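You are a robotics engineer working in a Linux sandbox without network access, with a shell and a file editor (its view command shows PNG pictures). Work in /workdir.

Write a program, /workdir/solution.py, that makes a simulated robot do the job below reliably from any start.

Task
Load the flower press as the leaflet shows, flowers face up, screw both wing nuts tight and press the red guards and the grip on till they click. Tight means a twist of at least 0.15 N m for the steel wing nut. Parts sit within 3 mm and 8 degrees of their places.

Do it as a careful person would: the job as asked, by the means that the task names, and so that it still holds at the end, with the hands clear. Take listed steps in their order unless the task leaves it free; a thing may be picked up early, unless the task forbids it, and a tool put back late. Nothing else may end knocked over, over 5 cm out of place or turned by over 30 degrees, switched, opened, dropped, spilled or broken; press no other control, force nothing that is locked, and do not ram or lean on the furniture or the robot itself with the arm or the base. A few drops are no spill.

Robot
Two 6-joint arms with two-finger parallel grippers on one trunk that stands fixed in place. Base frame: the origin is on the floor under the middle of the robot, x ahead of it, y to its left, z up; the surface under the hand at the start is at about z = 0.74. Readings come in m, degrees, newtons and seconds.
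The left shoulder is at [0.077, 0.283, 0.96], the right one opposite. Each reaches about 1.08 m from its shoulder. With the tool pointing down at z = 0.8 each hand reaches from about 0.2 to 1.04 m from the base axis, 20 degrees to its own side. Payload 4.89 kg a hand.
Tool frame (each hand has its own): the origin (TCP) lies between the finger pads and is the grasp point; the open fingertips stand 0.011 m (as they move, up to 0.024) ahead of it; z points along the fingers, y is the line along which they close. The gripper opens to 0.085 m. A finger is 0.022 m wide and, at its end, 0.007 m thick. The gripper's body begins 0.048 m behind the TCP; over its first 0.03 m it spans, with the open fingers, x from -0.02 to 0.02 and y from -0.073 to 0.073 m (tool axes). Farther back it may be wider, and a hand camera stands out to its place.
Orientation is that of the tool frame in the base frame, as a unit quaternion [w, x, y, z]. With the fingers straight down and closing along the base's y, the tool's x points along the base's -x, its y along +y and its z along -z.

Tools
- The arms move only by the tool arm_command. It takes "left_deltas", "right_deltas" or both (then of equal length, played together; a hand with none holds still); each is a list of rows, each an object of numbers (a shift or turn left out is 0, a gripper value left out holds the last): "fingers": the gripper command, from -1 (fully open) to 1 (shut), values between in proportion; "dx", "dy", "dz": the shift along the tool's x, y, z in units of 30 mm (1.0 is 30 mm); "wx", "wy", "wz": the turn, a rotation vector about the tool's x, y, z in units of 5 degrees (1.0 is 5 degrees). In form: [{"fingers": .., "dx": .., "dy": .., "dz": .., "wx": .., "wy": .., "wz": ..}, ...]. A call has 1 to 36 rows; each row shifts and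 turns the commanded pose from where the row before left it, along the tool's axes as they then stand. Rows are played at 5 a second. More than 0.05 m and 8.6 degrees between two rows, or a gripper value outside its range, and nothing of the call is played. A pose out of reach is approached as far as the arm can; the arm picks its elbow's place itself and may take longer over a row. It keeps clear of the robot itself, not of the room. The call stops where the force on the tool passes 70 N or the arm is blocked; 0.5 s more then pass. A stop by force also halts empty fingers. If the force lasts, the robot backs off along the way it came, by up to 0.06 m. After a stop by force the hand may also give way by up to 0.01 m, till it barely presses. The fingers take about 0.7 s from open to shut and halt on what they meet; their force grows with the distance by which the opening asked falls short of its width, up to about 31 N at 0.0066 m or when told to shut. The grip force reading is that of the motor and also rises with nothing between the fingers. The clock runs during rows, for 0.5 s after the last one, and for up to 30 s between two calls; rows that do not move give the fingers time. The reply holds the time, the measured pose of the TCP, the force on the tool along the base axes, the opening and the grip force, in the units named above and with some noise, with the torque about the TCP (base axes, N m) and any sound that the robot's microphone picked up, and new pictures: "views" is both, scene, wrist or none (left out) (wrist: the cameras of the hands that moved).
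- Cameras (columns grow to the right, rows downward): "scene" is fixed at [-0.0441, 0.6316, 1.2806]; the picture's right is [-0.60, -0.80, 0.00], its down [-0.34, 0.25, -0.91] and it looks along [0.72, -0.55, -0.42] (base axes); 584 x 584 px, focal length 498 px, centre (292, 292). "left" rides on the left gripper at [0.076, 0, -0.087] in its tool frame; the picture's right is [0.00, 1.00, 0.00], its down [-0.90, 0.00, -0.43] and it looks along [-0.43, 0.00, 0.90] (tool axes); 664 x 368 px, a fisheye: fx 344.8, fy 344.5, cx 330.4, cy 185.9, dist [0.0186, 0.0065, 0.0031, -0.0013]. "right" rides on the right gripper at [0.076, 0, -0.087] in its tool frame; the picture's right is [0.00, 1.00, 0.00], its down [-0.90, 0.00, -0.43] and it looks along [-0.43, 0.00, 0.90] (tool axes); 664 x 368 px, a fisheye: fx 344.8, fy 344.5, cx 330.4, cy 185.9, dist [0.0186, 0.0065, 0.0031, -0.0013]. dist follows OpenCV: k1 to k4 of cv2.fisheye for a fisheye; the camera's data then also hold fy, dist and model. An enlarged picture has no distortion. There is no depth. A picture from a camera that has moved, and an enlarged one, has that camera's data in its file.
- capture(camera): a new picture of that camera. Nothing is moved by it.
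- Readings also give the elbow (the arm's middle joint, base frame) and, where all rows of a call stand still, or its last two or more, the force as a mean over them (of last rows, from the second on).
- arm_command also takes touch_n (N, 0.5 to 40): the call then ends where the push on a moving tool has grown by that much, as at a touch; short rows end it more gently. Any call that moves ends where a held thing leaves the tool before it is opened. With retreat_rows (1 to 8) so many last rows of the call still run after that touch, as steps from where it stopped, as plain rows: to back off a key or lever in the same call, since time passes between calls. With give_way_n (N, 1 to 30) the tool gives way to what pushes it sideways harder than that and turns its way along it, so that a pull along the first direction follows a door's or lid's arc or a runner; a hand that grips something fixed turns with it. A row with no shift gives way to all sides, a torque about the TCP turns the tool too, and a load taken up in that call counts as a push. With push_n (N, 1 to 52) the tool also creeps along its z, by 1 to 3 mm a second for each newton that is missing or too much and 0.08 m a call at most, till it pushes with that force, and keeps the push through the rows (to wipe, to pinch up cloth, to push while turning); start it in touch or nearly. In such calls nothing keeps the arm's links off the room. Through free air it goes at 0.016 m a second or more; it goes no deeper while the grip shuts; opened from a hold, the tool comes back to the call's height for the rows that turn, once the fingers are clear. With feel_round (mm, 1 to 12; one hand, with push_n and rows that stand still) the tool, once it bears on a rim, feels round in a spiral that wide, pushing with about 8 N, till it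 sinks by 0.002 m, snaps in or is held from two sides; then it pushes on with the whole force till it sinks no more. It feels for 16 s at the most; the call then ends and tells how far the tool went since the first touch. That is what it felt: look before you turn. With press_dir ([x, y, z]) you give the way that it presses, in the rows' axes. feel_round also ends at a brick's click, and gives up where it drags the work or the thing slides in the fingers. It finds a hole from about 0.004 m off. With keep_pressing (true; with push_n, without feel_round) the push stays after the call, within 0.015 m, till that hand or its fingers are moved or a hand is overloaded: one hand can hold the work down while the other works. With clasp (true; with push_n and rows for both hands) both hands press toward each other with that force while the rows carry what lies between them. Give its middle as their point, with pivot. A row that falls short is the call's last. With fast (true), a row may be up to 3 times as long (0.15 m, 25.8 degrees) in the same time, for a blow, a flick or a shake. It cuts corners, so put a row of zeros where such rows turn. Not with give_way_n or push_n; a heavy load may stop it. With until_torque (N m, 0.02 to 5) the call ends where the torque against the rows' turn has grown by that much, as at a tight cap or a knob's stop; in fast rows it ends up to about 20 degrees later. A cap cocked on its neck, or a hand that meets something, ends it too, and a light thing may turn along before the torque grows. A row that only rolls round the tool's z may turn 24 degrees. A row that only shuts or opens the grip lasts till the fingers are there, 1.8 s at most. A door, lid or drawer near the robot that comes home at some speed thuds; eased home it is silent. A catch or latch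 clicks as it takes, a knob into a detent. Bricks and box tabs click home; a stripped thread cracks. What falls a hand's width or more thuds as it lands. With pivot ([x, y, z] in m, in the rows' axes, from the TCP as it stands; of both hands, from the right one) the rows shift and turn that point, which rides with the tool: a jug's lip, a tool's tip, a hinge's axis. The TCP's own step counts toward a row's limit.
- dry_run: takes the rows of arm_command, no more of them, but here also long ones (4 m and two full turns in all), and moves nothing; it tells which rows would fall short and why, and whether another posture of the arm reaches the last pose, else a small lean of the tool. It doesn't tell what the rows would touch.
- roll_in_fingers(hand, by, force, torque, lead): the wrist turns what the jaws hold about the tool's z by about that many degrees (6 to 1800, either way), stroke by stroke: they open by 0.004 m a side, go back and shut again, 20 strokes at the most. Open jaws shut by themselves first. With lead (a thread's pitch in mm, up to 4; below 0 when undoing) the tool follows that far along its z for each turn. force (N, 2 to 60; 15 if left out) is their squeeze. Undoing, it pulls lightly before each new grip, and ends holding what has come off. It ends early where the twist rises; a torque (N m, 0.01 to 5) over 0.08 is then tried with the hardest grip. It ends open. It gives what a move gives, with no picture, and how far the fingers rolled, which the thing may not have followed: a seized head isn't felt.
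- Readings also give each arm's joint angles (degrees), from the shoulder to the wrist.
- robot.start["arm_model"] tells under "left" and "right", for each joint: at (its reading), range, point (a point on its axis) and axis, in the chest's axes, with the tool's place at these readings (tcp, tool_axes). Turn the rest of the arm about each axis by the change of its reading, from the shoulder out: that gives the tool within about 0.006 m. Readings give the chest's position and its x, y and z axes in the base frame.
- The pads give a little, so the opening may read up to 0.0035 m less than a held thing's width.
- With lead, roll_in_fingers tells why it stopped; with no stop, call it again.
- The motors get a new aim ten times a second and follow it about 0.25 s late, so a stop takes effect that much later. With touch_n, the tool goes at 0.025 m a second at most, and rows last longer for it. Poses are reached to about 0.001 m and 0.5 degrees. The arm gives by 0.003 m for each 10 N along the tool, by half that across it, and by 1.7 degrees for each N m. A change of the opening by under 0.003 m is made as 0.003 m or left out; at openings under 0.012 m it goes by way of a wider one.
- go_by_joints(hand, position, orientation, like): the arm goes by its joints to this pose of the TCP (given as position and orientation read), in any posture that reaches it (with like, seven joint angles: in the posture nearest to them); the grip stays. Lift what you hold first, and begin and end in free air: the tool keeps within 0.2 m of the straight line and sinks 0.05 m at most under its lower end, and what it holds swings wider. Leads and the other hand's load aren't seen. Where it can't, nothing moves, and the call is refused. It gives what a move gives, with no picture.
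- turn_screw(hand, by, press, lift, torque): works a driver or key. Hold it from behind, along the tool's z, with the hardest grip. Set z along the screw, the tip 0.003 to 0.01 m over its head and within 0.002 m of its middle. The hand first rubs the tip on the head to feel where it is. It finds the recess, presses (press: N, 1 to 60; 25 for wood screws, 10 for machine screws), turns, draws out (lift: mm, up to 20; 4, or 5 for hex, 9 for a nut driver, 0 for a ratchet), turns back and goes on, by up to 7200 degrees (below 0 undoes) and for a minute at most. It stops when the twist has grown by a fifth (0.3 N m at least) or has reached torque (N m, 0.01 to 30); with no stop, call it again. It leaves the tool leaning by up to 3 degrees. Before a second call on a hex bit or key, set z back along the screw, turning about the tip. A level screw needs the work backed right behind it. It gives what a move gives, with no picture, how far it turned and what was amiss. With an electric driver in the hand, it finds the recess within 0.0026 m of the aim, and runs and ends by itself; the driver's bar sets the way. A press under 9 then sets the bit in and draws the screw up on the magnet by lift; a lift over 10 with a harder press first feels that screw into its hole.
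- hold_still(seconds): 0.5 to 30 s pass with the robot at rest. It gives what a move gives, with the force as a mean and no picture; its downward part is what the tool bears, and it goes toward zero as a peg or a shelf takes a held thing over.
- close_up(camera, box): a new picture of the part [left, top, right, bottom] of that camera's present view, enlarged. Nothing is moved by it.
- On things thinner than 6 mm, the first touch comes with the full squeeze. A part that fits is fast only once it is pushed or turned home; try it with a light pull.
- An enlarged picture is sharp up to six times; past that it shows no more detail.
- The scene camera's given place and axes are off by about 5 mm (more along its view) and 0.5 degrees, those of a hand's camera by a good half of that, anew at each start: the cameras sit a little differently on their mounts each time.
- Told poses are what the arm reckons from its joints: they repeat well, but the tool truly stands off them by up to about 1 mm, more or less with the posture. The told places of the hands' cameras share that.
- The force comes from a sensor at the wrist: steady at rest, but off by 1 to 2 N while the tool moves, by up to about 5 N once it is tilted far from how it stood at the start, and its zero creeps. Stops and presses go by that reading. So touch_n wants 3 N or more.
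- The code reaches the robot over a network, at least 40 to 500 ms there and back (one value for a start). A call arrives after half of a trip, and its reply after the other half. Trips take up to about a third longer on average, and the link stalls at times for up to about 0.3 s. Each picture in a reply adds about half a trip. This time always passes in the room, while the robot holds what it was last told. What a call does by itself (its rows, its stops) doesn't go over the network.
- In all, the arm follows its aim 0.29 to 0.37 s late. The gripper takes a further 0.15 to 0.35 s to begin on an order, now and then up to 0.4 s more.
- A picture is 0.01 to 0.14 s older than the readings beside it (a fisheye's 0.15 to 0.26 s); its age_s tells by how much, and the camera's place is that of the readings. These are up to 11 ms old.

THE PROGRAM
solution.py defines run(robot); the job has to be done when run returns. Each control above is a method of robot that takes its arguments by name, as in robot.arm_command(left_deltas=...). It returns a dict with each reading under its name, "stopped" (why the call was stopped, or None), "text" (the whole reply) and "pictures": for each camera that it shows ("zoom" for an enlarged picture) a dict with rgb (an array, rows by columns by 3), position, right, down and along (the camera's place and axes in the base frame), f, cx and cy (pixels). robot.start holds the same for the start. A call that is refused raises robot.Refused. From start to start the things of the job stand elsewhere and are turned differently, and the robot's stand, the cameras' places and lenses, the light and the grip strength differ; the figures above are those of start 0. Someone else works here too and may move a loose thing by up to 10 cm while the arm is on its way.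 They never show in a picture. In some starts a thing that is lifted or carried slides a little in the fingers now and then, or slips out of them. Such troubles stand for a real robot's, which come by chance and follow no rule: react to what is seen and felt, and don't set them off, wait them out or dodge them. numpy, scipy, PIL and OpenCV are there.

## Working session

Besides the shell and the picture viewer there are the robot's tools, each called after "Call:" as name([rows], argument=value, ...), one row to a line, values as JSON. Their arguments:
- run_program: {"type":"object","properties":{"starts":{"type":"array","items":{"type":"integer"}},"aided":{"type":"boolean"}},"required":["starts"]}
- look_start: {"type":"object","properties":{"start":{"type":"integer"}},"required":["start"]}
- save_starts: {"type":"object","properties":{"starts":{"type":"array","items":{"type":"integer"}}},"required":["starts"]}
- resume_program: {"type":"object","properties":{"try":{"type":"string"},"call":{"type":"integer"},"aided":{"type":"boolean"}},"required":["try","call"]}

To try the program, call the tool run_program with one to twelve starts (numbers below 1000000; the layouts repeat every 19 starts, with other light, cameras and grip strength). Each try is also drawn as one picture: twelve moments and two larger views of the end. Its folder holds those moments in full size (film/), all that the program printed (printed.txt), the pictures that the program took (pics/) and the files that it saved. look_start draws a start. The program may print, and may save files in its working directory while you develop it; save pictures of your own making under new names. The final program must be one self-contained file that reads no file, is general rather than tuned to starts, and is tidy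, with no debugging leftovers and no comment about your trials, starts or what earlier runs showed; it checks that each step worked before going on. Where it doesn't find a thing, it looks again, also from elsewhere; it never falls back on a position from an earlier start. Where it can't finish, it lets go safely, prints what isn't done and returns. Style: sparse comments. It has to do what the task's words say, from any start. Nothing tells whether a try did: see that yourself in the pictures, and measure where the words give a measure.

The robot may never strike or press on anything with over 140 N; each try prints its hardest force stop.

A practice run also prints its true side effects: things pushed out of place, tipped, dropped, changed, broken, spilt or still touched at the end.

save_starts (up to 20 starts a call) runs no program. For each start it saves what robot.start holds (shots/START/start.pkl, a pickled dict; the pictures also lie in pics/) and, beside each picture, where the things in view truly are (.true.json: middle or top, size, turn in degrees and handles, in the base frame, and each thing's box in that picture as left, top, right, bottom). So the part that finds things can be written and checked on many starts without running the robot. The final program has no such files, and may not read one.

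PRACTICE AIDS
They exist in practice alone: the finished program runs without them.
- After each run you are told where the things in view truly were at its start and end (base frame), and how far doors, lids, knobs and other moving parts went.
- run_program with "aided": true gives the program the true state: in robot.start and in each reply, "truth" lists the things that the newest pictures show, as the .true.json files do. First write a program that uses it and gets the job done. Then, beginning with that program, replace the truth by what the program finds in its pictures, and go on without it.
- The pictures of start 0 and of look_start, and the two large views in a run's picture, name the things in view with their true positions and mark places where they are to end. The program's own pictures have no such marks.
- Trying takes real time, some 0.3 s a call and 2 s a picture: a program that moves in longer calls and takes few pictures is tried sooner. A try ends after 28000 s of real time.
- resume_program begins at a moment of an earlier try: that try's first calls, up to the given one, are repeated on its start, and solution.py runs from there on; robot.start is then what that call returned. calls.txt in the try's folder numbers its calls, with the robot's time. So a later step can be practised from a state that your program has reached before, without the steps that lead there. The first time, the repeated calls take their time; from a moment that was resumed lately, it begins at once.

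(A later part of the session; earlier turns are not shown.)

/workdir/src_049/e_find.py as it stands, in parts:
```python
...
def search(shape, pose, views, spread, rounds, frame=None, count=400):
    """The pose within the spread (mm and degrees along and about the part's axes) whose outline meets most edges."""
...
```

```bash
cd /workdir; cat dev/x2lib.py dev/x2.py; for r in 051 052 053 054; do echo == $r; wc runs/${r}_start52/printed.txt; done; cat runs/054_start52/printed.txt | cut -c1-220 | head -90
```

```text
def tru(robot,cam='right'):
    r=robot.close_up(camera=cam,box=[148,0,516,368]); T=r['truth']
    b=[t for t in T if 'base' in t['name']]; n=[t for t in T if 'nut' in t['name'] and t['centre'][2]>.8]
    return b[0],n
class Rig:
    def __init__(s,robot):
        s.robot=robot; a=s.a=mkarm(robot,'right'); h=s.h=mkarm(robot,'left')
        a.grip(FORK_OPEN); a.move(a.aim.shifted(Z*.05)); h.move(h.aim*STANDOFF); h.move(h.aim.shifted(Z*.05))
        b,n=tru(robot); P=Pose([*b['centre'][:2],TABLE],turn(Z,b['yaw']))
        R=downward(b['yaw']-180,-50)
        hold=Pose(P([.066,0,.060])-R@Z*.008,R); h.move(hold*Pose(-Z*.06)); h.grip(.07); h.feel(hold); h.grip(0); print('hold',rd(h))
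        b,n=tru(robot); print(b,n)
        poses=[Pose([*n[0]['centre'][:2],TABLE+(HOME['nut']+4.4)*MM+finger_reach(FORK)],downward(n[0]['yaw']+d)) for d in (0,180)]
        s.fork=min(poses,key=lambda p:abs(a.posture(p)[1]-45)); print('roll',a.posture(s.fork)[1])
        a.move(s.fork.shifted(Z*.04)); a.feel(s.fork); a.settle(s.fork); a.grip(FORK); s.zero=a.moment[2]; s.y=0; print('fork',rd(a))
    def show(s,tag=''):
        a=s.a; b,n=tru(s.robot); r=s.robot.hold_still(seconds=.5)
        s.line='%s%4.0f M%.2f/%.2f n%4.0f b%.0f F%.0f,%.0f'%(tag,s.y,a.moment[2]-s.zero,r['right_moment'][2]-s.zero,wrap(n[0]['yaw']-b['yaw']),b['yaw'],np.hypot(*a.force[:2]),a.force[2])
        print(s.line,end=' | ')
    def step(s,d,rows=1,show=True,**k):
        a=s.a; y0=lean_and_yaw(a.pose.R)[1]
        st=a.follow(a.turning(d,s.fork.p,abs(d)/rows+1e-6),**k); s.y+=wrap(y0-lean_and_yaw(a.pose.R)[1])
        if show: s.show('S' if st else '')
        return a.moment[2]-s.zero

def run(robot):
    g=Rig(robot); a,h=g.a,g.h; g.step(72,14)
    def to(y):
        for i in range(3):
            if abs(y-g.y)>1: g.step(y-g.y,int(abs(y-g.y)/5)+1,False)
    def up(limit,n):
        for i in range(n):
            if g.step(1.5,still=3)>limit: break
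    def undo(n=9):
        print('\nUNDO'); to(g.y-58)
        for i in range(12):
            if g.step(-1,1,False,still=3)<-.02: break
        g.show()
        for i in range(n): g.step(-1,still=3)
    print('\nTIGHTEN'); up(.35,12); undo()
    print('\nTIGHTEN hard'); to(76); up(.9,10); undo()
    print('\nPRESS'); to(74); h.push(20,keep_pressing=True); g.show()
    for i in range(20):
        if g.step(6 if a.moment[2]-g.zero<.08 else 2,still=3)>.4: break
    y=g.y; to(y-12); print('\nRELEASE',rd(h)); h.push(1); print(rd(h)); g.show(); g.y=y-12; to(y-12); g.y=g.y+0; 
    print('\nUNDO'); to(y-58)
    for i in range(12):
        if g.step(-1,1,False,still=3)<-.02: break
    for i in range(8): g.step(-1,still=3)
    for i in range(8): g.step(-8,2,still=3)
== 051
  89  866 6301 runs/051_start52/printed.txt
== 052
   6  350 1986 runs/052_start52/printed.txt
== 053
  12  566 2982 runs/053_start52/printed.txt
== 054
  19  513 2789 runs/054_start52/printed.txt
hold (706.8 -14.8 805.4 y-4 t49.7) F[0.8, 1.3, 0.8] M[-0.04, 0.18, -0.2] w47.9 gf43.4 None
{'name': 'flower press base', 'centre': [0.779, -0.02, 0.79], 'size': [0.17, 0.056, 0.1], 'yaw': 176.0, 'tilt': 0, 'foot_top_z': [0.74, 0.84]} [{'name': 'steel wing nut', 'centre': [0.84, -0.024, 0.817], 'size': [0.038, 
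roll 52.10507810124884
fork (840.2 -24.0 837.3 y-34 t0.2) F[0.5, -0.4, 0.3] M[0.05, 0.09, 0.03] w18.0 gf0.1 None
  72 M0.04/0.04 n 110 b176 F1,0 | 
TIGHTEN
  73 M0.03/0.02 n 109 b176 F1,0 |   75 M0.03/0.02 n 107 b176 F1,-0 |   76 M0.03/0.03 n 106 b176 F1,0 |   78 M0.03/0.03 n 104 b176 F1,-0 |   79 M0.07/0.07 n 103 b176 F1,-0 |   81 M0.18/0.18 n 103 b176 F1,0 |   82 M0.18/0.
UNDO
  16 M-0.03/-0.02 n 104 b175 F2,0 |   15 M-0.04/-0.02 n 104 b175 F1,0 |   14 M-0.03/-0.02 n 105 b175 F1,0 |   13 M-0.04/-0.03 n 106 b175 F1,-0 |   12 M-0.03/-0.02 n 107 b175 F0,0 |   11 M-0.03/-0.03 n 108 b175 F1,0 |   1
TIGHTEN hard
  77 M0.02/0.01 n 106 b175 F1,-0 |   79 M0.03/0.02 n 104 b175 F0,-0 |   80 M0.06/0.06 n 104 b175 F1,0 |   81 M0.15/0.14 n 103 b175 F1,0 |   83 M-0.01/1.00 n 103 b175 F1,0 |   84 M0.56/0.56 n 104 b174 F2,0 |   85 M0.86/0.
UNDO
  16 M-0.04/-0.04 n 103 b175 F1,0 |   15 M-0.04/-0.05 n 104 b175 F1,0 |   14 M-0.06/-0.05 n 105 b175 F1,0 |   13 M-0.04/-0.04 n 106 b175 F1,0 |   12 M-0.04/-0.03 n 107 b175 F1,0 |   11 M-0.05/-0.05 n 108 b175 F1,0 |   10
PRESS
  74 M0.03/0.02 n 109 b175 F2,0 |   80 M0.05/0.04 n 104 b175 F2,-1 |   85 M0.57/0.57 n 103 b175 F3,0 | 
RELEASE (707.1 -14.9 804.0 y-4 t50.7) F[-0.1, 3.2, 21.2] M[0.09, 0.07, -0.14] w47.9 gf43.8 None
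(707.2 -14.7 805.2 y-5 t50.1) F[2.0, -0.4, 1.7] M[-0.06, 0.02, -0.34] w47.9 gf42.9 None
  74 M0.00/0.00 n 103 b175 F2,0 | 
UNDO
  16 M-0.04/-0.04 n 103 b175 F2,0 |   15 M-0.04/-0.04 n 104 b175 F1,1 |   14 M-0.04/-0.04 n 105 b175 F1,0 |   13 M-0.03/-0.04 n 106 b175 F1,0 |   12 M-0.04/-0.05 n 107 b175 F1,0 |   11 M-0.05/-0.04 n 108 b175 F1,1 |   10
```

```bash
cd /workdir; for r in 051 052 053 054; do echo == $r; cat runs/${r}_start52/printed.txt | tr '|' '\n' | cut -c1-110 | paste -sd'|' | cut -c1-3600; done; cat dev/loosen.py
```

```text
== 051
0.07 (176.0, [(-34.0, [0.808, 0.826])])| 36.2 M-0.01 F[0.4, -0.6, -0.2] w18.9 (176.0, [(-69.0, [0.808, 0.826])]) | 38.8 M0.01 F[0.4, -0.3, -0.2] w18.9 (176.0, [(-72.0, [0.808, 0.826])]) | 40.8 M0.00 F[0.5, -0.3, 0.4] w18.9 (176.0, [(-74.0, [0.808, 0.826])]) | 43.6 M0.00 F[0.7, -0.5, 0.5] w18.9 (176.0, [(-77.0, [0.808, 0.826])]) | 46.1 M-0.01 F[0.2, -0.8, 0.0] w18.9 (176.0, [(-79.0, [0.808, 0.826])]) | 48.6 M0.01 F[-0.5, -0.4, 1.6] w18.9 (174.0, [(-82.0, [0.808, 0.826])]) | 51.1 M-0.04 F[0.5, -0.3, 0.2] w27.5 (174.0, [(-83.0, [0.808, 0.826])]) | 53.4 M0.02 F[1.6, -0.6, 0.2] w20.1 (173.0, [(-84.0, [0.808, 0.826])]) stopped in row 3 (right hand):| 55.8 M-0.04 F[0.2, -0.9, 0.2] w25.2 (172.0, [(-84.0, [0.808, 0.826])]) stopped in row 3 (right hand):| 57.5 M0.30 F[0.1, -2.6, -0.1] w20.4 (172.0, [(-85.0, [0.808, 0.826])]) | 60.3 M0.26 F[0.4, -1.5, -0.4] w21.3 (172.0, [(-85.0, [0.808, 0.826])]) | 62.7 M0.27 F[1.4, -3.1, -0.5] w21.6 (172.0, [(-85.0, [0.808, 0.826])]) | 65.2 M0.28 F[0.1, -2.2, 0.0] w21.9 (171.0, [(-85.0, [0.808, 0.826])]) | 67.7 M0.30 F[0.9, -3.9, 0.2] w22.4 (171.0, [(-85.0, [0.808, 0.826])]) | 70.1 M0.39 F[2.3, -3.7, -0.2] w22.8 (171.0, [(-85.0, [0.808, 0.826])]) | 72.7 M0.39 F[2.1, -3.9, 0.0] w23.6 (171.0, [(-86.0, [0.808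, 0.826])]) | 75.0 M0.43 F[2.9, -5.0, -0.5] w24.0 (171.0, [(-86.0, [0.808, 0.826])]) | 77.4 M0.43 F[2.9, -4.8, 0.1] w24.5 (170.0, [(-86.0, [0.808, 0.826])]) | 80.2 M0.38 F[3.5, -4.6, -0.4] w24.8 (170.0, [(-86.0, [0.808, 0.826])]) | 82.5 M0.35 F[0.7, -3.4, -0.6] w25.2 (170.0, [(-86.0, [0.808, 0.826])]) | 85.2 M0.36 F[3.3, -4.7, -0.3] w25.2 (171.0, [(-86.0, [0.808, 0.826])]) | 87.5 M0.35 F[2.7, -3.4, 0.3] w25.7 (171.0, [(-86.0, [0.808, 0.826])]) | 90.3 M0.32 F[1.8, -3.0, -0.5] w25.7 (171.0, [(-86.0, [0.808, 0.826])]) | 92.6 M0.37 F[2.4, -3.2, 0.1] w25.7 (171.0, [(-86.0, [0.808, 0.826])]) | 95.9 M-0.04 F[0.8, -0.3, 0.1] w18.4 (166.0, [(-90.0, [0.808, 0.826])]) stopped in row 3 (right hand):| 98.4 M-0.04 F[0.9, -0.7, -0.1] w18.4 (166.0, [(-90.0, [0.808, 0.826])]) |101.0 M-0.05 F[0.3, -0.4, 0.0] w18.4 (166.0, [(-90.0, [0.808, 0.826])]) |103.5 M-0.03 F[0.2, -1.1, -0.4] w18.4 (166.0, [(-90.0, [0.808, 0.826])]) |105.7 M-0.03 F[0.4, -0.6, 0.1] w18.4 (166.0, [(-90.0, [0.808, 0.826])]) |108.4 M-0.05 F[0.3, -0.3, 0.0] w18.4 (166.0, [(-90.0, [0.808, 0.826])]) |111.0 M-0.05 F[0.6, -0.5, 0.0] w18.4 (166.0, [(-90.0, [0.808, 0.826])]) |hold|-0.05 (166.0, [(-90.0, [0.808, 0.826])])|back|101.0 M-0.04 F[0.0, -0.4, 0.3] w18.4 (166.0, [(-90.0, [0.808, 0.826])]) |-0.05 (166.0, [(-90.0, [0.808, 0.826])])|102.7 M-0.04 F[0.2, -0.3, 0.4] w18.4 (166.0, [(-90.0, [0.808, 0.826])]) |104.8 M-0.06 F[0.4, -1.1, 0.7] w18.4 (166.0, [(-90.0, [0.808, 0.826])]) |106.8 M-0.05 F[0.9, -0.9, 0.1] w18.4 (166.0, [(-90.0, [0.808, 0.826])]) |108.8 M-0.04 F[0.7, -0.3, -0.1] w18.4 (166.0, [(-90.0, [0.808, 0.826])]) |111.0 M-0.05 F[0.3, -0.3, 0.1] w18.4 (166.0, [(-90.0, [0.808, 0.826])]) |112.8 M-0.06 F[0.8, -0.2, 0.0] w18.4 (166.0, [(-90.0, [0.808, 0.826])]) |115.0 M-0.05 F[0.3, -0.6, -0.2] w18.4 (166.0, [(-90.0, [0.808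, 0.826])]) |116.9 M-0.05 F[0.7, -0.7, 0.3] w18.4 (166.0, [(-90.0, [0.808, 0.826])]) |119.0 M-0.05 F[0.7, -0.9, 0.2] w18.4 (166.0, [(-90.0, [0.808, 0.826])]) |120.7 M-0.04 F[0.5, -0.8, 0.0] w18.4 (166.0, [(-90.0, [0.808, 0.826])]) |122.8 M-0.05 F[0.8, -0.5, -0.2] w18.4 (166.0, [(-90.0, [0.808, 0.826])]) |124.7 M-0.06 F[0.4, -0.9, -0.2] w18.4 (166.0, [(-90.0, [0.808, 0.826])]) |126.7 M-0.04 F[0.3, -0.9, 0.4] w18.4 (166.0, [(-90.0, [0.808, 0.826])]) |128.8 M-0.04 F[0.5, -0.3, 0.6] w18.4 (166.0, [(-90.0, [0.808, 0.826])]) |130.7 M-0.05 F[0.0, -0
== 052
hold (706.8 -14.8 805.4 y-4 t49.7) F[0.8, 1.3, 0.8] M[-0.04, 0.18, -0.2] w47.9 gf43.4 None|{'name': 'flower press base', 'centre': [0.779, -0.02, 0.79], 'size': [0.17, 0.056, 0.1], 'yaw': 176.0, 'tilt'|roll 52.10507810124884|fork (840.2 -24.0 837.2 y-34 t0.2) F[0.4, 0.2, 0.4] M[-0.03, 0.08, 0.03] w18.0 gf0.1 None|   0 M0.00/0.00 n 150 b176 F0,0 |  -24 M0.01/0.01 n 150 b176 F1,0 |  -27 M0.00/0.00 n 150 b176 F1,1 |  -29 M0.00/0.00 n 150 b176 F1,0 |  -32 M-0.02/-0.01 n 150 b176 F1,-0 |  -34 M-0.03/-0.02 n 152 b176 F1,1 |  -36 M-0.03/-0.02 n 155 b176 F1,0 |  -39 M-0.03/-0.03 n 157 b176 F1,0 |  -42 M-0.04/-0.03 n 160 b176 F1,-0 |  -44 M-0.03/-0.02 n 162 b176 F1,0 |  -46 M-0.02/-0.02 n 165 b176 F1,-0 |  -49 M-0.03/-0.03 n 167 b176 F1,0 |  -61 M-0.03/-0.03 n 179 b176 F0,1 |  -73 M-0.02/-0.01 n-169 b176 F1,0 |  -85 M-0.04/-0.03 n-157 b176 F1,0 |  -97 M-0.03/-0.03 n-145 b176 F1,0 | -109 M-0.03/-0.03 n-133 b176 F0,0 | -121 M-0.04/-0.03 n-121 b176 F1,0 | -133 M-0.04/-0.03 n-109 b176 F1,0 | -145 M-0.03/-0.03 n -97 b176 F1,-1 | TIGHTEN| -85 M-0.01/-0.01 n -97 b176 F1,0 |  -77 M0.02/0.02 n-101 b176 F1,0 |  -69 M0.04/0.03 n-109 b176 F1,0 |  -61 M0.02/0.02 n-117 b176 F1,0 |  -53 M0.03/0.02 n-125 b176 F1,-0 |  -45 M0.02/0.01 n-133 b176 F1,-0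 |  -37 M0.03/0.03 n-141 b176 F1,-0 |  -29 M0.01/0.01 n-149 b176 F1,0 |  -21 M0.02/0.01 n-157 b176 F1,-0 |  -13 M0.03/0.02 n-165 b176 F1,-0 |   -5 M0.03/0.02 n-173 b176 F1,-0 |    3 M0.03/0.02 n 179 b176 F1,-0 |   11 M0.03/0.02 n 171 b176 F1,0 |   19 M0.02/0.02 n 163 b176 F1,0 |   27 M0.02/0.01 n 155 b176 F1,-0 |   35 M0.03/0.02 n 147 b176 F1,-0 |   43 M0.03/0.02 n 139 b176 F1,-0 |   51 M0.03/0.02 n 131 b176 F1,0 |   59 M0.03/0.02 n 123 b176 F1,0 |   67 M0.04/0.03 n 115 b176 F1,-0 |   75 M0.04/0.03 n 107 b176 F1,-0 |   82 M0.57/0.16 n 104 b174 F2,0 | done
== 053
hold (706.6 -14.7 804.9 y-4 t49.9) F[0.8, 1.2, 1.0] M[-0.05, 0.21, -0.18] w47.9 gf43.4 None|{'name': 'flower press base', 'centre': [0.779, -0.02, 0.79], 'size': [0.17, 0.056, 0.1], 'yaw': 176.0, 'tilt'|roll 52.10507810124884|fork (840.1 -24.2 838.2 y-34 t0.2) F[0.6, 0.0, 0.4] M[0.0, 0.1, 0.03] w18.0 gf0.1 None|   0 M0.00/0.00 n 150 b176 F1,0 |   66 M0.04/0.03 n 116 b176 F1,0 | |TIGHTEN|  68 M0.05/0.04 n 114 b176 F1,-0 |   70 M0.05/0.03 n 112 b176 F1,0 |   72 M0.04/0.03 n 110 b176 F1,0 |   74 M0.03/0.02 n 108 b176 F1,0 |   76 M0.04/0.04 n 106 b176 F1,0 |   78 M0.04/0.03 n 104 b176 F1,-0 |   80 M0.13/0.12 n 103 b176 F1,0 |   80 M-0.01/0.99 n 104 b175 F1,-0 |   83 M0.56/0.56 n 103 b175 F1,-0 | |UNDO|S  62 M-0.01/-0.01 n 103 b175 F0,-0 |   60 M-0.01/-0.02 n 103 b175 F1,0 |   58 M-0.01/0.00 n 103 b175 F1,-0 |   56 M0.00/0.00 n 103 b175 F1,0 |   54 M0.00/-0.01 n 104 b175 F1,0 |   51 M0.00/0.00 n 104 b175 F1,0 |   50 M0.00/-0.01 n 104 b175 F0,-0 |   48 M-0.02/-0.01 n 104 b175 F1,-0 |   46 M-0.01/-0.01 n 104 b175 F1,-1 |   44 M-0.01/-0.01 n 104 b175 F1,0 |   42 M-0.01/0.00 n 104 b175 F1,0 |   34 M0.00/-0.01 n 104 b175 F1,-1 |   26 M-0.01/-0.01 n 104 b175 F0,-0 |   18 M-0.01/-0.02 n 104 b175 F1,0 |   10 M-0.04/-0.02 n 109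 b175 F1,-0 |    2 M-0.04/-0.03 n 117 b175 F1,-0 |   -6 M-0.04/-0.04 n 125 b175 F1,-0 | |TIGHTEN|  70 M0.04/0.03 n 113 b175 F2,1 |   72 M0.02/0.02 n 111 b175 F1,-0 |   74 M0.04/0.02 n 109 b175 F1,0 |   76 M0.04/0.03 n 107 b175 F1,0 |   78 M0.03/0.02 n 105 b175 F1,0 |   80 M0.04/0.04 n 104 b175 F1,0 |   82 M-0.01/-0.01 n 103 b175 F1,0 |   83 M0.60/0.60 n 104 b174 F2,0 |   84 M0.93/0.91 n 103 b174 F3,-0 |   86 M1.01/1.01 n 103 b174 F3,-0 |   88 M1.08/1.08 n 103 b174 F4,-0 |   91 M0.38/0.35 n 104 b173 F2,0 |   93 M0.44/0.43 n 104 b173 F2,-0 |   95 M0.49/0.48 n 103 b173 F4,-0 |   97 M0.50/0.49 n 103 b173 F3,0 |   99 M0.52/0.52 n 103 b173 F4,0 |  101 M0.56/0.55 n 103 b173 F5,-0 |  103 M0.56/0.56 n 103 b173 F5,-0 |  105 M0.56/0.55 n 103 b173 F5,0 |  107 M0.50/0.49 n 103 b173 F5,0 |  109 M0.50/0.50 n 104 b172 F7,0 |  111 M0.52/0.50 n 104 b172 F7,-0 |  113 M0.51/0.50 n 104 b172 F8,0 |  115 M0.52/0.51 n 104 b172 F8,0 |  117 M0.50/0.49 n 104 b172 F9,-0 | |UNDO|S  62 M-0.01/-0.01 n 103 b174 F1,-0 |   60 M-0.01/-0.01 n 103 b174 F0,1 |   58 M-0.01/-0.01 n 103 b174 F0,1 |   56 M0.00/0.00 n 103 b174 F1,0 |   54 M0.00/-0.01 n 104 b174 F0,0 |   52 M0.00/0.00 n 104 b174 F1,0 |   50 M0.00/0.00 n 104 b174 F1,-0 |   48 M0.00/0.00 n 104 b174 F0,0 |   46 M0.00/-0.01 n 104 b174 F0,0 |   44 M-0.01/-0.01 n 104 b174 F1,-0 |   42 M-0.01/-0.01 n 104 b174 F0,0 |   34 M-0.01/-0.01 n 104 b174 F1,0 |   26 M-0.01/0.00 n 104 b174 F1,0 |   18 M-0.01/0.00 n 104 b174 F1,0 |   10 M-0.05/-0.04 n 110 b174 F2,0 |    2 M-0.04/-0.04 n 118 b174 F1,0 |   -6 M-0.06/-0.03 n 125 b175 F4,1 | 
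== 054
hold (706.8 -14.8 805.4 y-4 t49.7) F[0.8, 1.3, 0.8] M[-0.04, 0.18, -0.2] w47.9 gf43.4 None|{'name': 'flower press base', 'centre': [0.779, -0.02, 0.79], 'size': [0.17, 0.056, 0.1], 'yaw': 176.0, 'tilt'|roll 52.10507810124884|fork (840.2 -24.0 837.3 y-34 t0.2) F[0.5, -0.4, 0.3] M[0.05, 0.09, 0.03] w18.0 gf0.1 None|  72 M0.04/0.04 n 110 b176 F1,0 | |TIGHTEN|  73 M0.03/0.02 n 109 b176 F1,0 |   75 M0.03/0.02 n 107 b176 F1,-0 |   76 M0.03/0.03 n 106 b176 F1,0 |   78 M0.03/0.03 n 104 b176 F1,-0 |   79 M0.07/0.07 n 103 b176 F1,-0 |   81 M0.18/0.18 n 103 b176 F1,0 |   82 M0.18/0.33 n 103 b175 F1,0 | S  84 M0.00/0.00 n 103 b175 F1,-0 |   84 M0.63/0.63 n 104 b174 F2,0 | |UNDO|  16 M-0.03/-0.02 n 104 b175 F2,0 |   15 M-0.04/-0.02 n 104 b175 F1,0 |   14 M-0.03/-0.02 n 105 b175 F1,0 |   13 M-0.04/-0.03 n 106 b175 F1,-0 |   12 M-0.03/-0.02 n 107 b175 F0,0 |   11 M-0.03/-0.03 n 108 b175 F1,0 |   10 M-0.04/-0.03 n 109 b175 F1,-0 |    9 M-0.05/-0.05 n 110 b175 F1,-0 |    8 M-0.05/-0.04 n 111 b175 F1,0 |    7 M-0.05/-0.05 n 112 b175 F1,-0 | |TIGHTEN hard|  77 M0.02/0.01 n 106 b175 F1,-0 |   79 M0.03/0.02 n 104 b175 F0,-0 |   80 M0.06/0.06 n 104 b175 F1,0 |   81 M0.15/0.14 n 103 b175 F1,0 |   83 M-0.01/1.00 n 103 b175 F1,0 |   84 M0.56/0.56 n 104 b174 F2,0 |   85 M0.86/0.84 n 104 b174 F3,0 |   86 M1.02/1.00 n 103 b174 F4,-0 | |UNDO|  16 M-0.04/-0.04 n 103 b175 F1,0 |   15 M-0.04/-0.05 n 104 b175 F1,0 |   14 M-0.06/-0.05 n 105 b175 F1,0 |   13 M-0.04/-0.04 n 106 b175 F1,0 |   12 M-0.04/-0.03 n 107 b175 F1,0 |   11 M-0.05/-0.05 n 108 b175 F1,0 |   10 M-0.04/-0.04 n 109 b175 F1,-0 |    9 M-0.04/-0.03 n 110 b175 F1,0 |    8 M-0.04/-0.04 n 111 b175 F1,0 |    7 M-0.05/-0.05 n 112 b175 F1,0 | |PRESS|  74 M0.03/0.02 n 109 b175 F2,0 |   80 M0.05/0.04 n 104 b175 F2,-1 |   85 M0.57/0.57 n 103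 b175 F3,0 | |RELEASE (707.1 -14.9 804.0 y-4 t50.7) F[-0.1, 3.2, 21.2] M[0.09, 0.07, -0.14] w47.9 gf43.8 None|(707.2 -14.7 805.2 y-5 t50.1) F[2.0, -0.4, 1.7] M[-0.06, 0.02, -0.34] w47.9 gf42.9 None|  74 M0.00/0.00 n 103 b175 F2,0 | |UNDO|  16 M-0.04/-0.04 n 103 b175 F2,0 |   15 M-0.04/-0.04 n 104 b175 F1,1 |   14 M-0.04/-0.04 n 105 b175 F1,0 |   13 M-0.03/-0.04 n 106 b175 F1,0 |   12 M-0.04/-0.05 n 107 b175 F1,0 |   11 M-0.05/-0.04 n 108 b175 F1,1 |   10 M-0.05/-0.04 n 109 b175 F1,0 |    9 M-0.05/-0.04 n 110 b175 F1,0 |    1 M-0.04/-0.04 n 118 b175 F1,0 |   -7 M-0.04/-0.04 n 126 b175 F1,0 |  -15 M-0.05/-0.05 n 134 b175 F1,0 |  -23 M-0.03/-0.03 n 142 b175 F1,-0 |  -31 M-0.04/-0.03 n 150 b175 F1,0 |  -39 M-0.04/-0.04 n 158 b175 F2,0 |  -47 M-0.04/-0.03 n 166 b175 F1,0 |  -55 M-0.04/-0.03 n 174 b175 F1,-0 | 


_do=Job.do
def _measure(self,x):
    global stop_poses
    old=stop_poses; M=np.diag([1.,-1,1])
    stop_poses=lambda end:[(c,Pose(M@p.p,M@p.R@M)) for c,p in old(end)]
    try: options=list(teams(self.arms,self.press,x,self.space(self.press)))
    finally: stop_poses=old
    if not options: print('no team for',x); return
    worker,helper,stop=options[0]
    nut=[p for p in self.parts if p.kind=='nut' and p.step.x==x][0]
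    wings=heading((self.press.pose*nut.pose).R[:,0])
    forks=[over_press(self.press,x,HOME['nut']+4.4+finger_reach(FORK)/MM,downward(wings+d)) for d in range(0,360,10) if abs(wrap(d,180))<=5]
    fork=min(forks,key=lambda pose:abs(worker.posture(pose)[1]-40))
    self.travel(helper,stop*STANDOFF,0.0); helper.feel(stop); helper.feel(helper.aim.shifted(self.press.pose.R[:,1]*np.sign(x)*SLACK))
    try:
        self.travel(worker,worker.drawn_in(fork.shifted(Z*0.05)),0.03,beside=True)
        before=self.press.pose([x*MM,0,0]); self.fit_press([worker.look()]); fork=fork.shifted(self.press.pose([x*MM,0,0])-before)
        if worker.feel(fork.shifted(Z*MM)): print('fork blocked',x); return
        worker.settle(fork); worker.grip(FORK); zero=worker.moment[2]; out=[]
        worker.follow(worker.turning(-25,fork.p,3))
        for i in range(50):
            worker.follow(worker.turning(-1.5,fork.p,1.5)); out.append(worker.moment[2]-zero)
            if min(out)<-.12 and min(out[-5:])>-.06 or out[-1]<-1: break
        say('LOOSEN',x,np.array(out)); print('breakaway at',x,'%.2f'%-min(out),'last %.2f'%-out[-1])
    finally:
        worker.grip(0.03); worker.move(worker.aim.shifted(Z*.05)); helper.move(stop*STANDOFF); self.rest(worker)
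def _ddo(self):
    _do(self); print('JOB DONE',STATE['t'])
    for x in (-STUD_X,STUD_X):
        try: self.see_press(); _measure(self,x)
        except Trouble as e: print('measure failed',e)
Job.do=_ddo
```

```bash
cd /workdir; for d in runs/050*; do echo == $d; grep -A3 LOOSEN $d/log.txt | grep -v '^--' | grep -v '^ *[0-9.]* #[0-9]* *[~=.>]' | cut -c1-420; done; python3 dev/nuts.py runs/050_start49 runs/050_start40 2>&1 | head -80; cat dev/nuts.py
```

```text
== runs/050_start40
2654.6 #1036  LOOSEN -61 [ 0.01  0.    0.    0.   -0.01 -0.01 -0.04 -0.11 -0.09 -0.11 -0.14 -0.11 -0.12 -0.1  -0.11 -0.1  -0.14 -0.09 -0.14 -0.1  -0.11 -0.1  -0.11 -0.1  -0.11 -0.09 -0.12 -0.1  -0.09 -0.1  -0.12 -0.08 -0.11 -0.11 -0.09 -0.11 -0.14 -0.09 -0.11 -0.08 -0.11
 -0.1  -0.12 -0.09 -0.09 -0.14 -0.09 -0.1  -0.11 -0.12]
2741.8 #1080  LOOSEN 61 [-0.01  0.    0.   -0.01 -0.01  0.01 -0.01 -0.01 -0.03 -0.05 -0.14 -0.06 -0.06 -0.05 -0.06 -0.06 -0.06 -0.05 -0.05 -0.05 -0.05 -0.05]
== runs/050_start45
== runs/050_start47
2067.3 #823  LOOSEN -61 [ 0.   -0.01 -0.01 -0.02 -0.01 -0.05 -0.12 -0.11 -0.09 -0.15 -0.15 -0.14 -0.11 -0.1  -0.12 -0.14 -0.09 -0.09 -0.13 -0.11 -0.13 -0.11 -0.14 -0.12 -0.1  -0.1  -0.1  -0.09 -0.18 -0.1  -0.1  -0.08 -0.08 -0.11 -0.12 -0.09 -0.08 -0.09 -0.09 -0.1  -0.1
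 -0.09 -0.1  -0.1  -0.11 -0.09 -0.09 -0.1  -0.11 -0.11]
2165.6 #877  LOOSEN 61 [-0.01 -0.02  0.    0.01  0.   -0.01 -0.03 -0.1  -0.01 -0.03  0.    0.01 -0.01 -0.04 -0.11  0.   -0.01  0.   -0.03 -0.06 -0.1  -0.12 -0.07 -0.06 -0.06 -0.05 -0.07 -0.05 -0.05 -0.05 -0.05 -0.04]
== runs/050_start49
2121.5 #871  LOOSEN -61 [ 0.02  0.01  0.01 -0.01 -0.03 -0.09  0.    0.01  0.01 -0.01 -0.07  0.01  0.01  0.    0.    0.   -0.05 -0.11 -0.08 -0.12 -0.1  -0.11 -0.1  -0.11 -0.07 -0.12 -0.09 -0.09 -0.1  -0.1  -0.09 -0.1  -0.1  -0.09 -0.11 -0.1  -0.11 -0.09 -0.07 -0.1  -0.1
 -0.12 -0.1  -0.11 -0.1  -0.1  -0.08 -0.1  -0.07 -0.09]
2240.0 #943  LOOSEN 61 [-0.02  0.    0.   -0.02 -0.01 -0.03 -0.02 -0.02 -0.06 -0.12 -0.05 -0.08 -0.1  -0.07 -0.05 -0.05 -0.07 -0.05 -0.04 -0.05 -0.06 -0.06 -0.07 -0.07 -0.06 -0.05 -0.07 -0.06 -0.06 -0.05 -0.05 -0.07 -0.07 -0.06 -0.06 -0.06 -0.05 -0.05 -0.04 -0.07 -0.07
 -0.05 -0.07 -0.07 -0.06 -0.09 -0.14 -0.05 -0.06 -0.02]
== runs/050_start51
2162.3 #850  LOOSEN -61 [-0.01 -0.01 -0.02 -0.01 -0.02 -0.02 -0.02 -0.03 -0.07 -0.12 -0.1  -0.13 -0.11 -0.13 -0.13 -0.12 -0.12 -0.07 -0.06 -0.06 -0.06 -0.04 -0.06 -0.05 -0.06 -0.05 -0.05 -0.05 -0.06 -0.05 -0.05 -0.05 -0.05 -0.05]
2292.6 #922  LOOSEN 61 [ 0.    0.   -0.01  0.    0.   -0.01 -0.07 -0.11 -0.02 -0.02  0.    0.   -0.08 -0.14 -0.1  -0.11 -0.09 -0.09 -0.1  -0.12 -0.15 -0.1  -0.12 -0.13 -0.12 -0.09 -0.06 -0.09 -0.09 -0.09 -0.11 -0.1  -0.09 -0.09 -0.09 -0.1  -0.12 -0.12 -0.09 -0.1  -0.12
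 -0.1  -0.07 -0.07 -0.09 -0.09 -0.08 -0.09 -0.1  -0.09]
== runs/050_start52
2030.2 #838  LOOSEN -61 [ 0.   -0.01 -0.01 -0.01 -0.01 -0.01 -0.04 -0.1  -0.1  -0.01 -0.01 -0.01  0.   -0.02 -0.01 -0.06 -0.09 -0.1  -0.1  -0.1  -0.12 -0.09 -0.12 -0.11 -0.12 -0.12 -0.11 -0.11 -0.11 -0.08 -0.1  -0.09 -0.09 -0.1  -0.1  -0.09 -0.08 -0.1  -0.1  -0.09 -0.09
 -0.1  -0.1  -0.1  -0.11 -0.12 -0.1  -0.1  -0.11 -0.1 ]
2143.1 #908  LOOSEN 61 [ 0.    0.01 -0.01  0.   -0.01 -0.01 -0.07 -0.08 -0.07 -0.06 -0.09 -0.06 -0.07 -0.08 -0.11 -0.08 -0.1  -0.06 -0.04 -0.05 -0.04 -0.04 -0.04 -0.04 -0.04 -0.03 -0.07 -0.12 -0.1  -0.1  -0.08 -0.09 -0.1  -0.1  -0.09 -0.13 -0.13 -0.08 -0.07 -0.09 -0.07
 -0.12 -0.09 -0.08 -0.09 -0.11 -0.09 -0.09 -0.1  -0.1 ]
Traceback (most recent call last):
  File "/workdir/dev/nuts.py", line 3, in <module>
    L=pickle.load(open(f'/workdir/runs/{run}/log.pkl','rb')); last=None; print(run)
                  ~~~~^^^^^^^^^^^^^^^^^^^^^^^^^^^^^^^^^^^^^
FileNotFoundError: [Errno 2] No such file or directory: '/workdir/runs/runs/050_start49/log.pkl'
import pickle,sys,numpy as np
for run in sys.argv[1:]:
    L=pickle.load(open(f'/workdir/runs/{run}/log.pkl','rb')); last=None; print(run)
    for p in L:
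        T=p['truth'] or []
        b=[t for t in T if 'base' in t['name']]
        if not b: continue
        b=b[0]; a=np.radians(b['yaw']); u=np.array([np.cos(a),np.sin(a)])
        s=''
        for w in ('nut','washer'):
            for x,t in sorted([((np.array(t['centre'][:2])-b['centre'][:2])@u,t) for t in T if w in t['name'] and t['centre'][2]>.8],key=lambda r:r[0]):
                s+=' | %s%+d z%.4f y%7.1f'%(w[0],np.sign(x),t['centre'][2],(t['yaw']-b['yaw']+180)%360-180)
        if 'n' in s and s!=last: print('%7.1f %-9s base %6.1f'%(p['time'],p['tag'],b['yaw']),s)
        last=s
```

```bash
cd /workdir; for d in runs/02[4-9]* runs/03[0-5]*; do echo == $d $(wc -c < $d/printed.txt); done; for r in 026 027 028; do echo == $r; cat runs/${r}_start1/printed.txt | cut -c1-150 | head -45; done
```

```text
== runs/024_start1 2138
== runs/025_start1 661
== runs/026_start1 1115
== runs/027_start1 450
== runs/028_start1 446
== runs/029_start1 777
== runs/030_start1 590
== runs/031_start1 965
== runs/032_start1 1135
== runs/033_start1 679
== runs/034_start1 1814
== runs/035_start1 1777
== 026
 t 743.2 p [736.   33.  838.5] z [-0.     0.004] yaw -46.8 F [0.7 1.4 0.2] M [ 0.01 -0.05  0.31] w 0.023 10.2 stopped in row 4 (left hand): the held t
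2 -47.4 0.022 16.8 [2.8 3.3 0.1] 0.73 stop [-4.2 -2.4]  
4 -49.0 0.0223 18.7 [3.  5.7 0. ] 0.93 stop [-4.8 -4.2]  
6 -50.7 0.023 21.3 [2.4 6.9 1.6] 1.06 stop [-4.4 -5.3]  [-19.0, -10.0]
8 -52.5 0.0241 20.6 [2.9 8.  0.2] 1.14 stop [-5.3 -6.5]  
10 -55.5 0.0248 20.0 [-2.3  6.5  0.9] 0.58 stop [-0.5 -4.2]  
12 -58.3 0.023 18.3 [-2.2  3.3  0.9] 0.29 stop [-0.4 -2.6]  [-17.0, -7.0]
14 -60.2 0.0238 19.7 [-2.9  4.7  0.9] 0.41 stop [-0.4 -2.8]  
16 -61.8 0.0241 20.8 [-1.5  4.4  0.9] 0.43 stop [-0.8 -2.5]  
18 -64.0 0.0245 19.9 [-0.5  4.5  0.6] 0.38 stop [-0.8 -2.6]  [-16.0, -7.0]
20 -66.2 0.0248 20.7 [-2.9  4.9  0.9] 0.39 stop [-0.1 -2.6]  
22 -68.1 0.0248 19.1 [-1.   4.1  0.9] 0.33 stop [-0.4 -2.5]  
24 -70.2 0.0252 20.2 [-0.7  4.   0.8] 0.33 stop [-0.8 -2.4]  [-16.0, -6.0]
26 -72.1 0.0256 21.0 [-1.   4.2  0.9] 0.35 stop [-0.8 -2.5]  
28 -74.2 0.0256 21.3 [-2.3  4.4  1.1] 0.34 stop [-0.4 -2.6]  
== 027
 t 751.2 p [736.1  32.7 839. ] z [-0.003  0.004] yaw 19.0 F [-0.6  0.4  0.3] M [-0.06 -0.08 -0.01] w 0.0191 0.0 
0 0.0191 0.2 0.0  [-17.0, -7.0]
1 0.0191 0.0 -0.01  [-17.0, -7.0]
2 0.0191 0.5 -0.03  [-17.0, -7.0]
3 0.0191 0.4 -0.01  [-17.0, -7.0]
4 0.0194 0.6 -0.02  [-17.0, -7.0]
5 0.0194 0.8 -0.04  [-17.0, -6.0]
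6 0.0194 1.0 -0.03  [-17.0, -4.0]
7 0.0202 2.1 -0.06  [-17.0, -4.0]
8 0.0205 2.1 -0.1  [-16.0, -3.0]
9 0.0205 2.8 -0.12  [-15.0, -2.0]
== 028
 t 777.2 p [874.7 -26.8 825. ] z [-0.221  0.526] yaw -20.1 F [-2.   1.8  6.9] M [-0.23 -0.14  0.  ] w 0.0 25.9 
0 0.0194 1.2 -0.02  [-15.0, 2.0]
1 0.0194 0.9 -0.02  [-15.0, 3.0]
2 0.0194 1.5 -0.03  [-15.0, 4.0]
3 0.0194 1.4 -0.04  [-15.0, 6.0]
4 0.0194 1.0 -0.03  [-15.0, 7.0]
5 0.0194 0.5 -0.04  [-15.0, 9.0]
6 0.0194 0.8 -0.03  [-15.0, 11.0]
7 0.0194 1.0 -0.03  [-15.0, 12.0]
8 0.0194 1.0 -0.02  [-15.0, 13.0]
9 0.0194 1.3 -0.04  [-15.0, 15.0]
```

```bash
cd /workdir; python3 dev/nuts.py 050_start49 050_start40 050_start51 2>&1 | cut -c1-150; cat dev/xlib.py
```

```text
050_start49
 1006.2 see_load  base   17.0  | n-1 z0.8700 y  120.0 | w-1 z0.8060 y -135.0 | w+1 z0.8060 y  151.0
 1007.9 see_load  base   17.0  | n-1 z0.8560 y  121.0 | w-1 z0.8060 y -135.0 | w+1 z0.8060 y  151.0
 1037.4 views_of  base   17.0  | n-1 z0.8230 y  -60.0 | w-1 z0.8060 y -135.0 | w+1 z0.8060 y  151.0
 1288.7 views_of  base   15.0  | n-1 z0.8180 y  -81.0 | w-1 z0.8060 y -135.0 | w+1 z0.8060 y  151.0
 1428.0 see_load  base   15.0  | n-1 z0.8180 y  -81.0 | n+1 z0.8720 y  -60.0 | w-1 z0.8060 y -135.0 | w+1 z0.8060 y  151.0
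 1429.7 see_load  base   15.0  | n-1 z0.8180 y  -81.0 | n+1 z0.8570 y  -60.0 | w-1 z0.8060 y -135.0 | w+1 z0.8060 y  151.0
 1452.8 views_of  base   15.0  | n-1 z0.8180 y  -81.0 | n+1 z0.8230 y  120.0 | w-1 z0.8060 y -135.0 | w+1 z0.8060 y  151.0
 1481.3 tighten   base   15.0  | n-1 z0.8180 y  -80.0 | n+1 z0.8230 y  120.0 | w-1 z0.8060 y -135.0 | w+1 z0.8060 y  152.0
 1720.4 views_of  base   12.0  | n-1 z0.8170 y  -78.0 | n+1 z0.8170 y   81.0 | w-1 z0.8060 y -135.0 | w+1 z0.8060 y  152.0
 1770.7 views_of  base   10.0  | n-1 z0.8170 y  -79.0 | n+1 z0.8170 y   81.0 | w-1 z0.8060 y -135.0 | w+1 z0.8060 y  151.0
 2042.3 _measure  base    9.0  | n-1 z0.8170 y  -79.0 | n+1 z0.8170 y   81.0 | w-1 z0.8060 y -136.0 | w+1 z0.8060 y  151.0
 2135.1 views_of  base    9.0  | n-1 z0.8180 y  -12.0 | n+1 z0.8170 y   87.0 | w-1 z0.8060 y -135.0 | w+1 z0.8060 y  151.0
 2163.1 _measure  base    9.0  | n-1 z0.8180 y  -12.0 | n+1 z0.8170 y   87.0 | w-1 z0.8060 y -136.0 | w+1 z0.8060 y  151.0
050_start40
 1225.5 see_load  base -158.0  | n+1 z0.8710 y  -59.0 | w-1 z0.8060 y  163.0 | w+1 z0.8060 y   40.0
 1227.6 see_load  base -158.0  | n+1 z0.8580 y  -59.0 | w-1 z0.8060 y  163.0 | w+1 z0.8060 y   40.0
 1254.5 views_of  base -164.0  | n+1 z0.8230 y  126.0 | w-1 z0.8060 y  163.0 | w+1 z0.8060 y   40.0
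 1619.9 views_of  base -168.0  | n+1 z0.8170 y   97.0 | w-1 z0.8060 y  165.0 | w+1 z0.8060 y   41.0
 1651.3 see_load  base -166.0  | n+1 z0.8470 y   97.0 | w-1 z0.8360 y  164.0 | w+1 z0.8360 y   41.0
 1662.8 views_of  base -167.0  | n+1 z0.8170 y   97.0 | w-1 z0.8060 y  165.0 | w+1 z0.8060 y   41.0
 1889.9 see_load  base -167.0  | n-1 z0.8700 y  -59.0 | n+1 z0.8170 y   97.0 | w-1 z0.8060 y  165.0 | w+1 z0.8060 y   41.0
 1891.9 see_load  base -167.0  | n-1 z0.8570 y  -59.0 | n+1 z0.8170 y   97.0 | w-1 z0.8060 y  165.0 | w+1 z0.8060 y   41.0
 1916.7 views_of  base -166.0  | n-1 z0.8230 y  119.0 | n+1 z0.8170 y   97.0 | w-1 z0.8060 y  164.0 | w+1 z0.8060 y   40.0
 2196.0 views_of  base -172.0  | n-1 z0.8170 y   71.0 | n+1 z0.8170 y  100.0 | w-1 z0.8060 y  164.0 | w+1 z0.8060 y   40.0
 2277.2 views_of  base -175.0  | n-1 z0.8170 y   72.0 | n+1 z0.8170 y  100.0 | w-1 z0.8060 y  165.0 | w+1 z0.8060 y   41.0
 2329.6 views_of  base -173.0  | n-1 z0.8170 y   71.0 | n+1 z0.8170 y   99.0 | w-1 z0.8060 y  164.0 | w+1 z0.8060 y   40.0
 2363.6 views_of  base -174.0  | n-1 z0.8170 y   72.0 | n+1 z0.8170 y  100.0 | w-1 z0.8060 y  165.0 | w+1 z0.8060 y   41.0
 2571.7 _measure  base -174.0  | n-1 z0.8170 y   71.0 | n+1 z0.8170 y  100.0 | w-1 z0.8060 y  164.0 | w+1 z0.8060 y   41.0
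 2668.7 views_of  base -173.0  | n-1 z0.8170 y   79.0 | n+1 z0.8180 y  169.0 | w-1 z0.8060 y  164.0 | w+1 z0.8060 y   41.0
050_start51
 1106.6 see_load  base -174.0  | n+1 z0.8700 y   90.0 | w-1 z0.8060 y  -31.0 | w+1 z0.8060 y   82.0
 1108.4 see_load  base -174.0  | n+1 z0.8560 y   91.0 | w-1 z0.8060 y  -31.0 | w+1 z0.8060 y   82.0
 1149.3 views_of  base -179.0  | n+1 z0.8230 y  -84.0 | w-1 z0.8060 y  -31.0 | w+1 z0.8060 y   82.0
 1206.2 tighten   base -179.0  | n+1 z0.8230 y  -84.0 | w-1 z0.8060 y  -31.0 | w+1 z0.8060 y   83.0
 1459.3 views_of  base  179.0  | n+1 z0.8170 y   75.0 | w-1 z0.8060 y  -31.0 | w+1 z0.8060 y   81.0
 1531.5 see_load  base  179.0  | n-1 z0.8700 y  -75.0 | n+1 z0.8170 y   75.0 | w-1 z0.8060 y  -31.0 | w+1 z0.8060 y   81.0
 1533.4 see_load  base  179.0  | n-1 z0.8570 y  -75.0 | n+1 z0.8170 y   75.0 | w-1 z0.8060 y  -31.0 | w+1 z0.8060 y   81.0
 1555.4 views_of  base  179.0  | n-1 z0.8230 y  105.0 | n+1 z0.8170 y   76.0 | w-1 z0.8060 y  -31.0 | w+1 z0.8060 y   82.0
 1838.0 views_of  base  177.0  | n-1 z0.8170 y   59.0 | n+1 z0.8170 y   83.0 | w-1 z0.8060 y  -31.0 | w+1 z0.8060 y   82.0
 1882.5 views_of  base  177.0  | n-1 z0.8170 y   58.0 | n+1 z0.8170 y   83.0 | w-1 z0.8060 y  -31.0 | w+1 z0.8060 y   82.0
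 1909.3 views_of  base  178.0  | n-1 z0.8170 y   58.0 | n+1 z0.8170 y   82.0 | w-1 z0.8060 y  -32.0 | w+1 z0.8060 y   81.0
 1952.9 views_of  base  177.0  | n-1 z0.8170 y   59.0 | n+1 z0.8170 y   83.0 | w-1 z0.8060 y  -31.0 | w+1 z0.8060 y   82.0
 1978.8 views_of  base  177.0  | n-1 z0.8170 y   58.0 | n+1 z0.8170 y   83.0 | w-1 z0.8060 y  -31.0 | w+1 z0.8060 y   82.0
 2066.2 views_of  base  177.0  | n-1 z0.8170 y   59.0 | n+1 z0.8170 y   83.0 | w-1 z0.8060 y  -31.0 | w+1 z0.8060 y   82.0
 2099.7 _measure  base  176.0  | n-1 z0.8170 y   58.0 | n+1 z0.8170 y   82.0 | w-1 z0.8060 y  -32.0 | w+1 z0.8060 y   81.0
 2177.2 views_of  base  175.0  | n-1 z0.8170 y   61.0 | n+1 z0.8170 y  127.0 | w-1 z0.8060 y  -32.0 | w+1 z0.8060 y   82.0


def mkarm(robot,name):
    st=dict(robot.start); st['pictures']={name:None}
    class R: pass
    r=Spy(robot); r.start=st
    a=Arm(r,name)
    import pickle as pk
    a.lens=dict(rgb=None,f=344.8,cx=330.4,cy=185.9,dist=[0.0186,0.0065,0.0031,-0.0013])
    return a
def rd(a): return '%s F%s M%s w%.1f gf%.1f %s'%(tp(a.pose),a.force,a.moment,a.opening*1e3,a.reply[a.name+'_grip_force'],str(a.reply['stopped'])[:60])
def tr(robot,box=(200,200,230,230)):
    r=robot.close_up(camera='scene',box=list(box))
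    return [(t['name'][-4:],t['centre'],t['yaw']) for t in r['truth'] if 'base' in t['name'] or 'nut' in t['name'] and t['centre'][2]>.8]
```

```bash
cd /workdir; cat > dev/sd.py <<'E'
import re,glob,collections
D=collections.defaultdict(list)
for f in sorted(glob.glob('runs/0[45]*/log.txt')):
    if f<'runs/043': continue
    mv=None; ind=False
    for l in open(f):
        m=re.search(r'> take (\w+)\(.*drop(\d+) to\(([-\d.]+) ([-\d.]+) ([-\d.]+) y([-\d.]+) t([-\d.]+)',l)
        if m: mv=m
        m=re.search(r'= set_down (\w+)\(([-\d.]+) ([-\d.]+) ([-\d.]+)',l)
        if m and mv:
            k=m[1] if m[1] in('base','nut','guard','washer','grip','top') else 'sheet'
            D[k].append('%.1f/%s%s'%(float(m[4])-float(mv[5]),mv[2],'' if float(mv[7])<3 else 't%.0f'%float(mv[7])))
for k,v in D.items(): print(k,*v)
E
python3 dev/sd.py; grep -h "Trying again" runs/04[3-9]*/printed.txt runs/050*/printed.txt | sort | uniq -c | sort -rn
```

```text
base -0.2/0 11.4/0 0.5/0 -1.0/0 0.6/0 -0.9/0 0.0/0 0.3/0 0.2/0 -0.5/0 0.8/0 -1.0/0 0.6/0 -0.8/0 0.5/0 -1.9/0 -0.3/0 3.8/0 -0.2/0 -0.1/0
nut -0.2/0t90 0.5/0t12 -1.6/0t12 0.1/0t12 -0.7/0t13 1.2/0t13 2.5/0t12 0.5/1t90 -1.5/0t12 -0.3/0t12 -0.1/0t13 0.0/0t11 0.6/1t90 0.4/0t13 1.3/2t30 -0.1/0t13 0.8/0t12 0.8/0t12 1.4/0t16 -1.1/0t11 0.4/0t14 -0.4/1t90 0.6/1t13 0.8/0t12 0.8/0t13 1.0/0t11 0.8/0t11 -1.5/0t12 -0.3/0t11 1.0/0t12 -1.0/1t11 -1.4/0t13 -1.0/1t10 0.6/0t11 -2.4/0t13 0.5/0t12 -0.4/0t13 -0.9/1t12 1.0/0t11 -0.1/0t16 0.2/1t9 -1.0/1t30 -0.3/0t12 1.7/3t90 0.1/2t30 1.7/0t12 -0.3/1t10 -0.1/0t13 0.6/0t13 0.1/0t90 0.9/0t12 0.1/0t12 0.1/0t12 0.3/0t12
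sheet 0.8/2 4.0/6 -1.0/0t100 -1.2/0t100 0.4/0t100 -0.1/0t100
top 0.3/0 0.9/1 0.1/1 0.4/1
grip -1.5/0t77 -1.1/0t90 -2.4/0t90 -0.4/0t90 -0.8/0t90
guard -1.2/0 0.2/0 -0.2/0 -1.0/0 0.2/0 0.2/0
washer 0.1/0
     32 Trying again: the press is not where it was.
     21 Trying again: something is in the way of the fingers at the divider.
     11 Trying again: the divider does not go on.
     11 Trying again: something is in the way of the fingers at the nut.
      9 Trying again: there is no way to move the divider.
      9 Trying again: the fingers slip on the nut.
      8 Trying again: the divider slipped out.
      5 Trying again: the nut slipped out.
      5 Trying again: the nut is not where it was.
      5 Trying again: something is in the way of the fingers at the pink.
      4 Trying again: something is in the way of the fingers at the purple.
      3 Trying again: the top slipped out.
      3 Trying again: the fingers did not close on the nut.
      3 Trying again: something is in the way of the fingers at the yellow.
      2 Trying again: there is no way to bring the press within reach.
      2 Trying again: the pink slipped out.
      2 Trying again: the left hand does not come to its place.
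      2 Trying again: something is in the way of the fingers at the washer.
      1 Trying again: the washer slipped out.
      1 Trying again: the top is not where it was.
      1 Trying again: the purple slipped out.
      1 Trying again: the purple is not where it was.
      1 Trying again: the grip is not where it was.
      1 Trying again: the divider is not where it was.
      1 Trying again: the blank is not where it was.
      1 Trying again: something is in the way of the fingers at the blue.
      1 Trying again: something is in the way of the fingers at the base.
```

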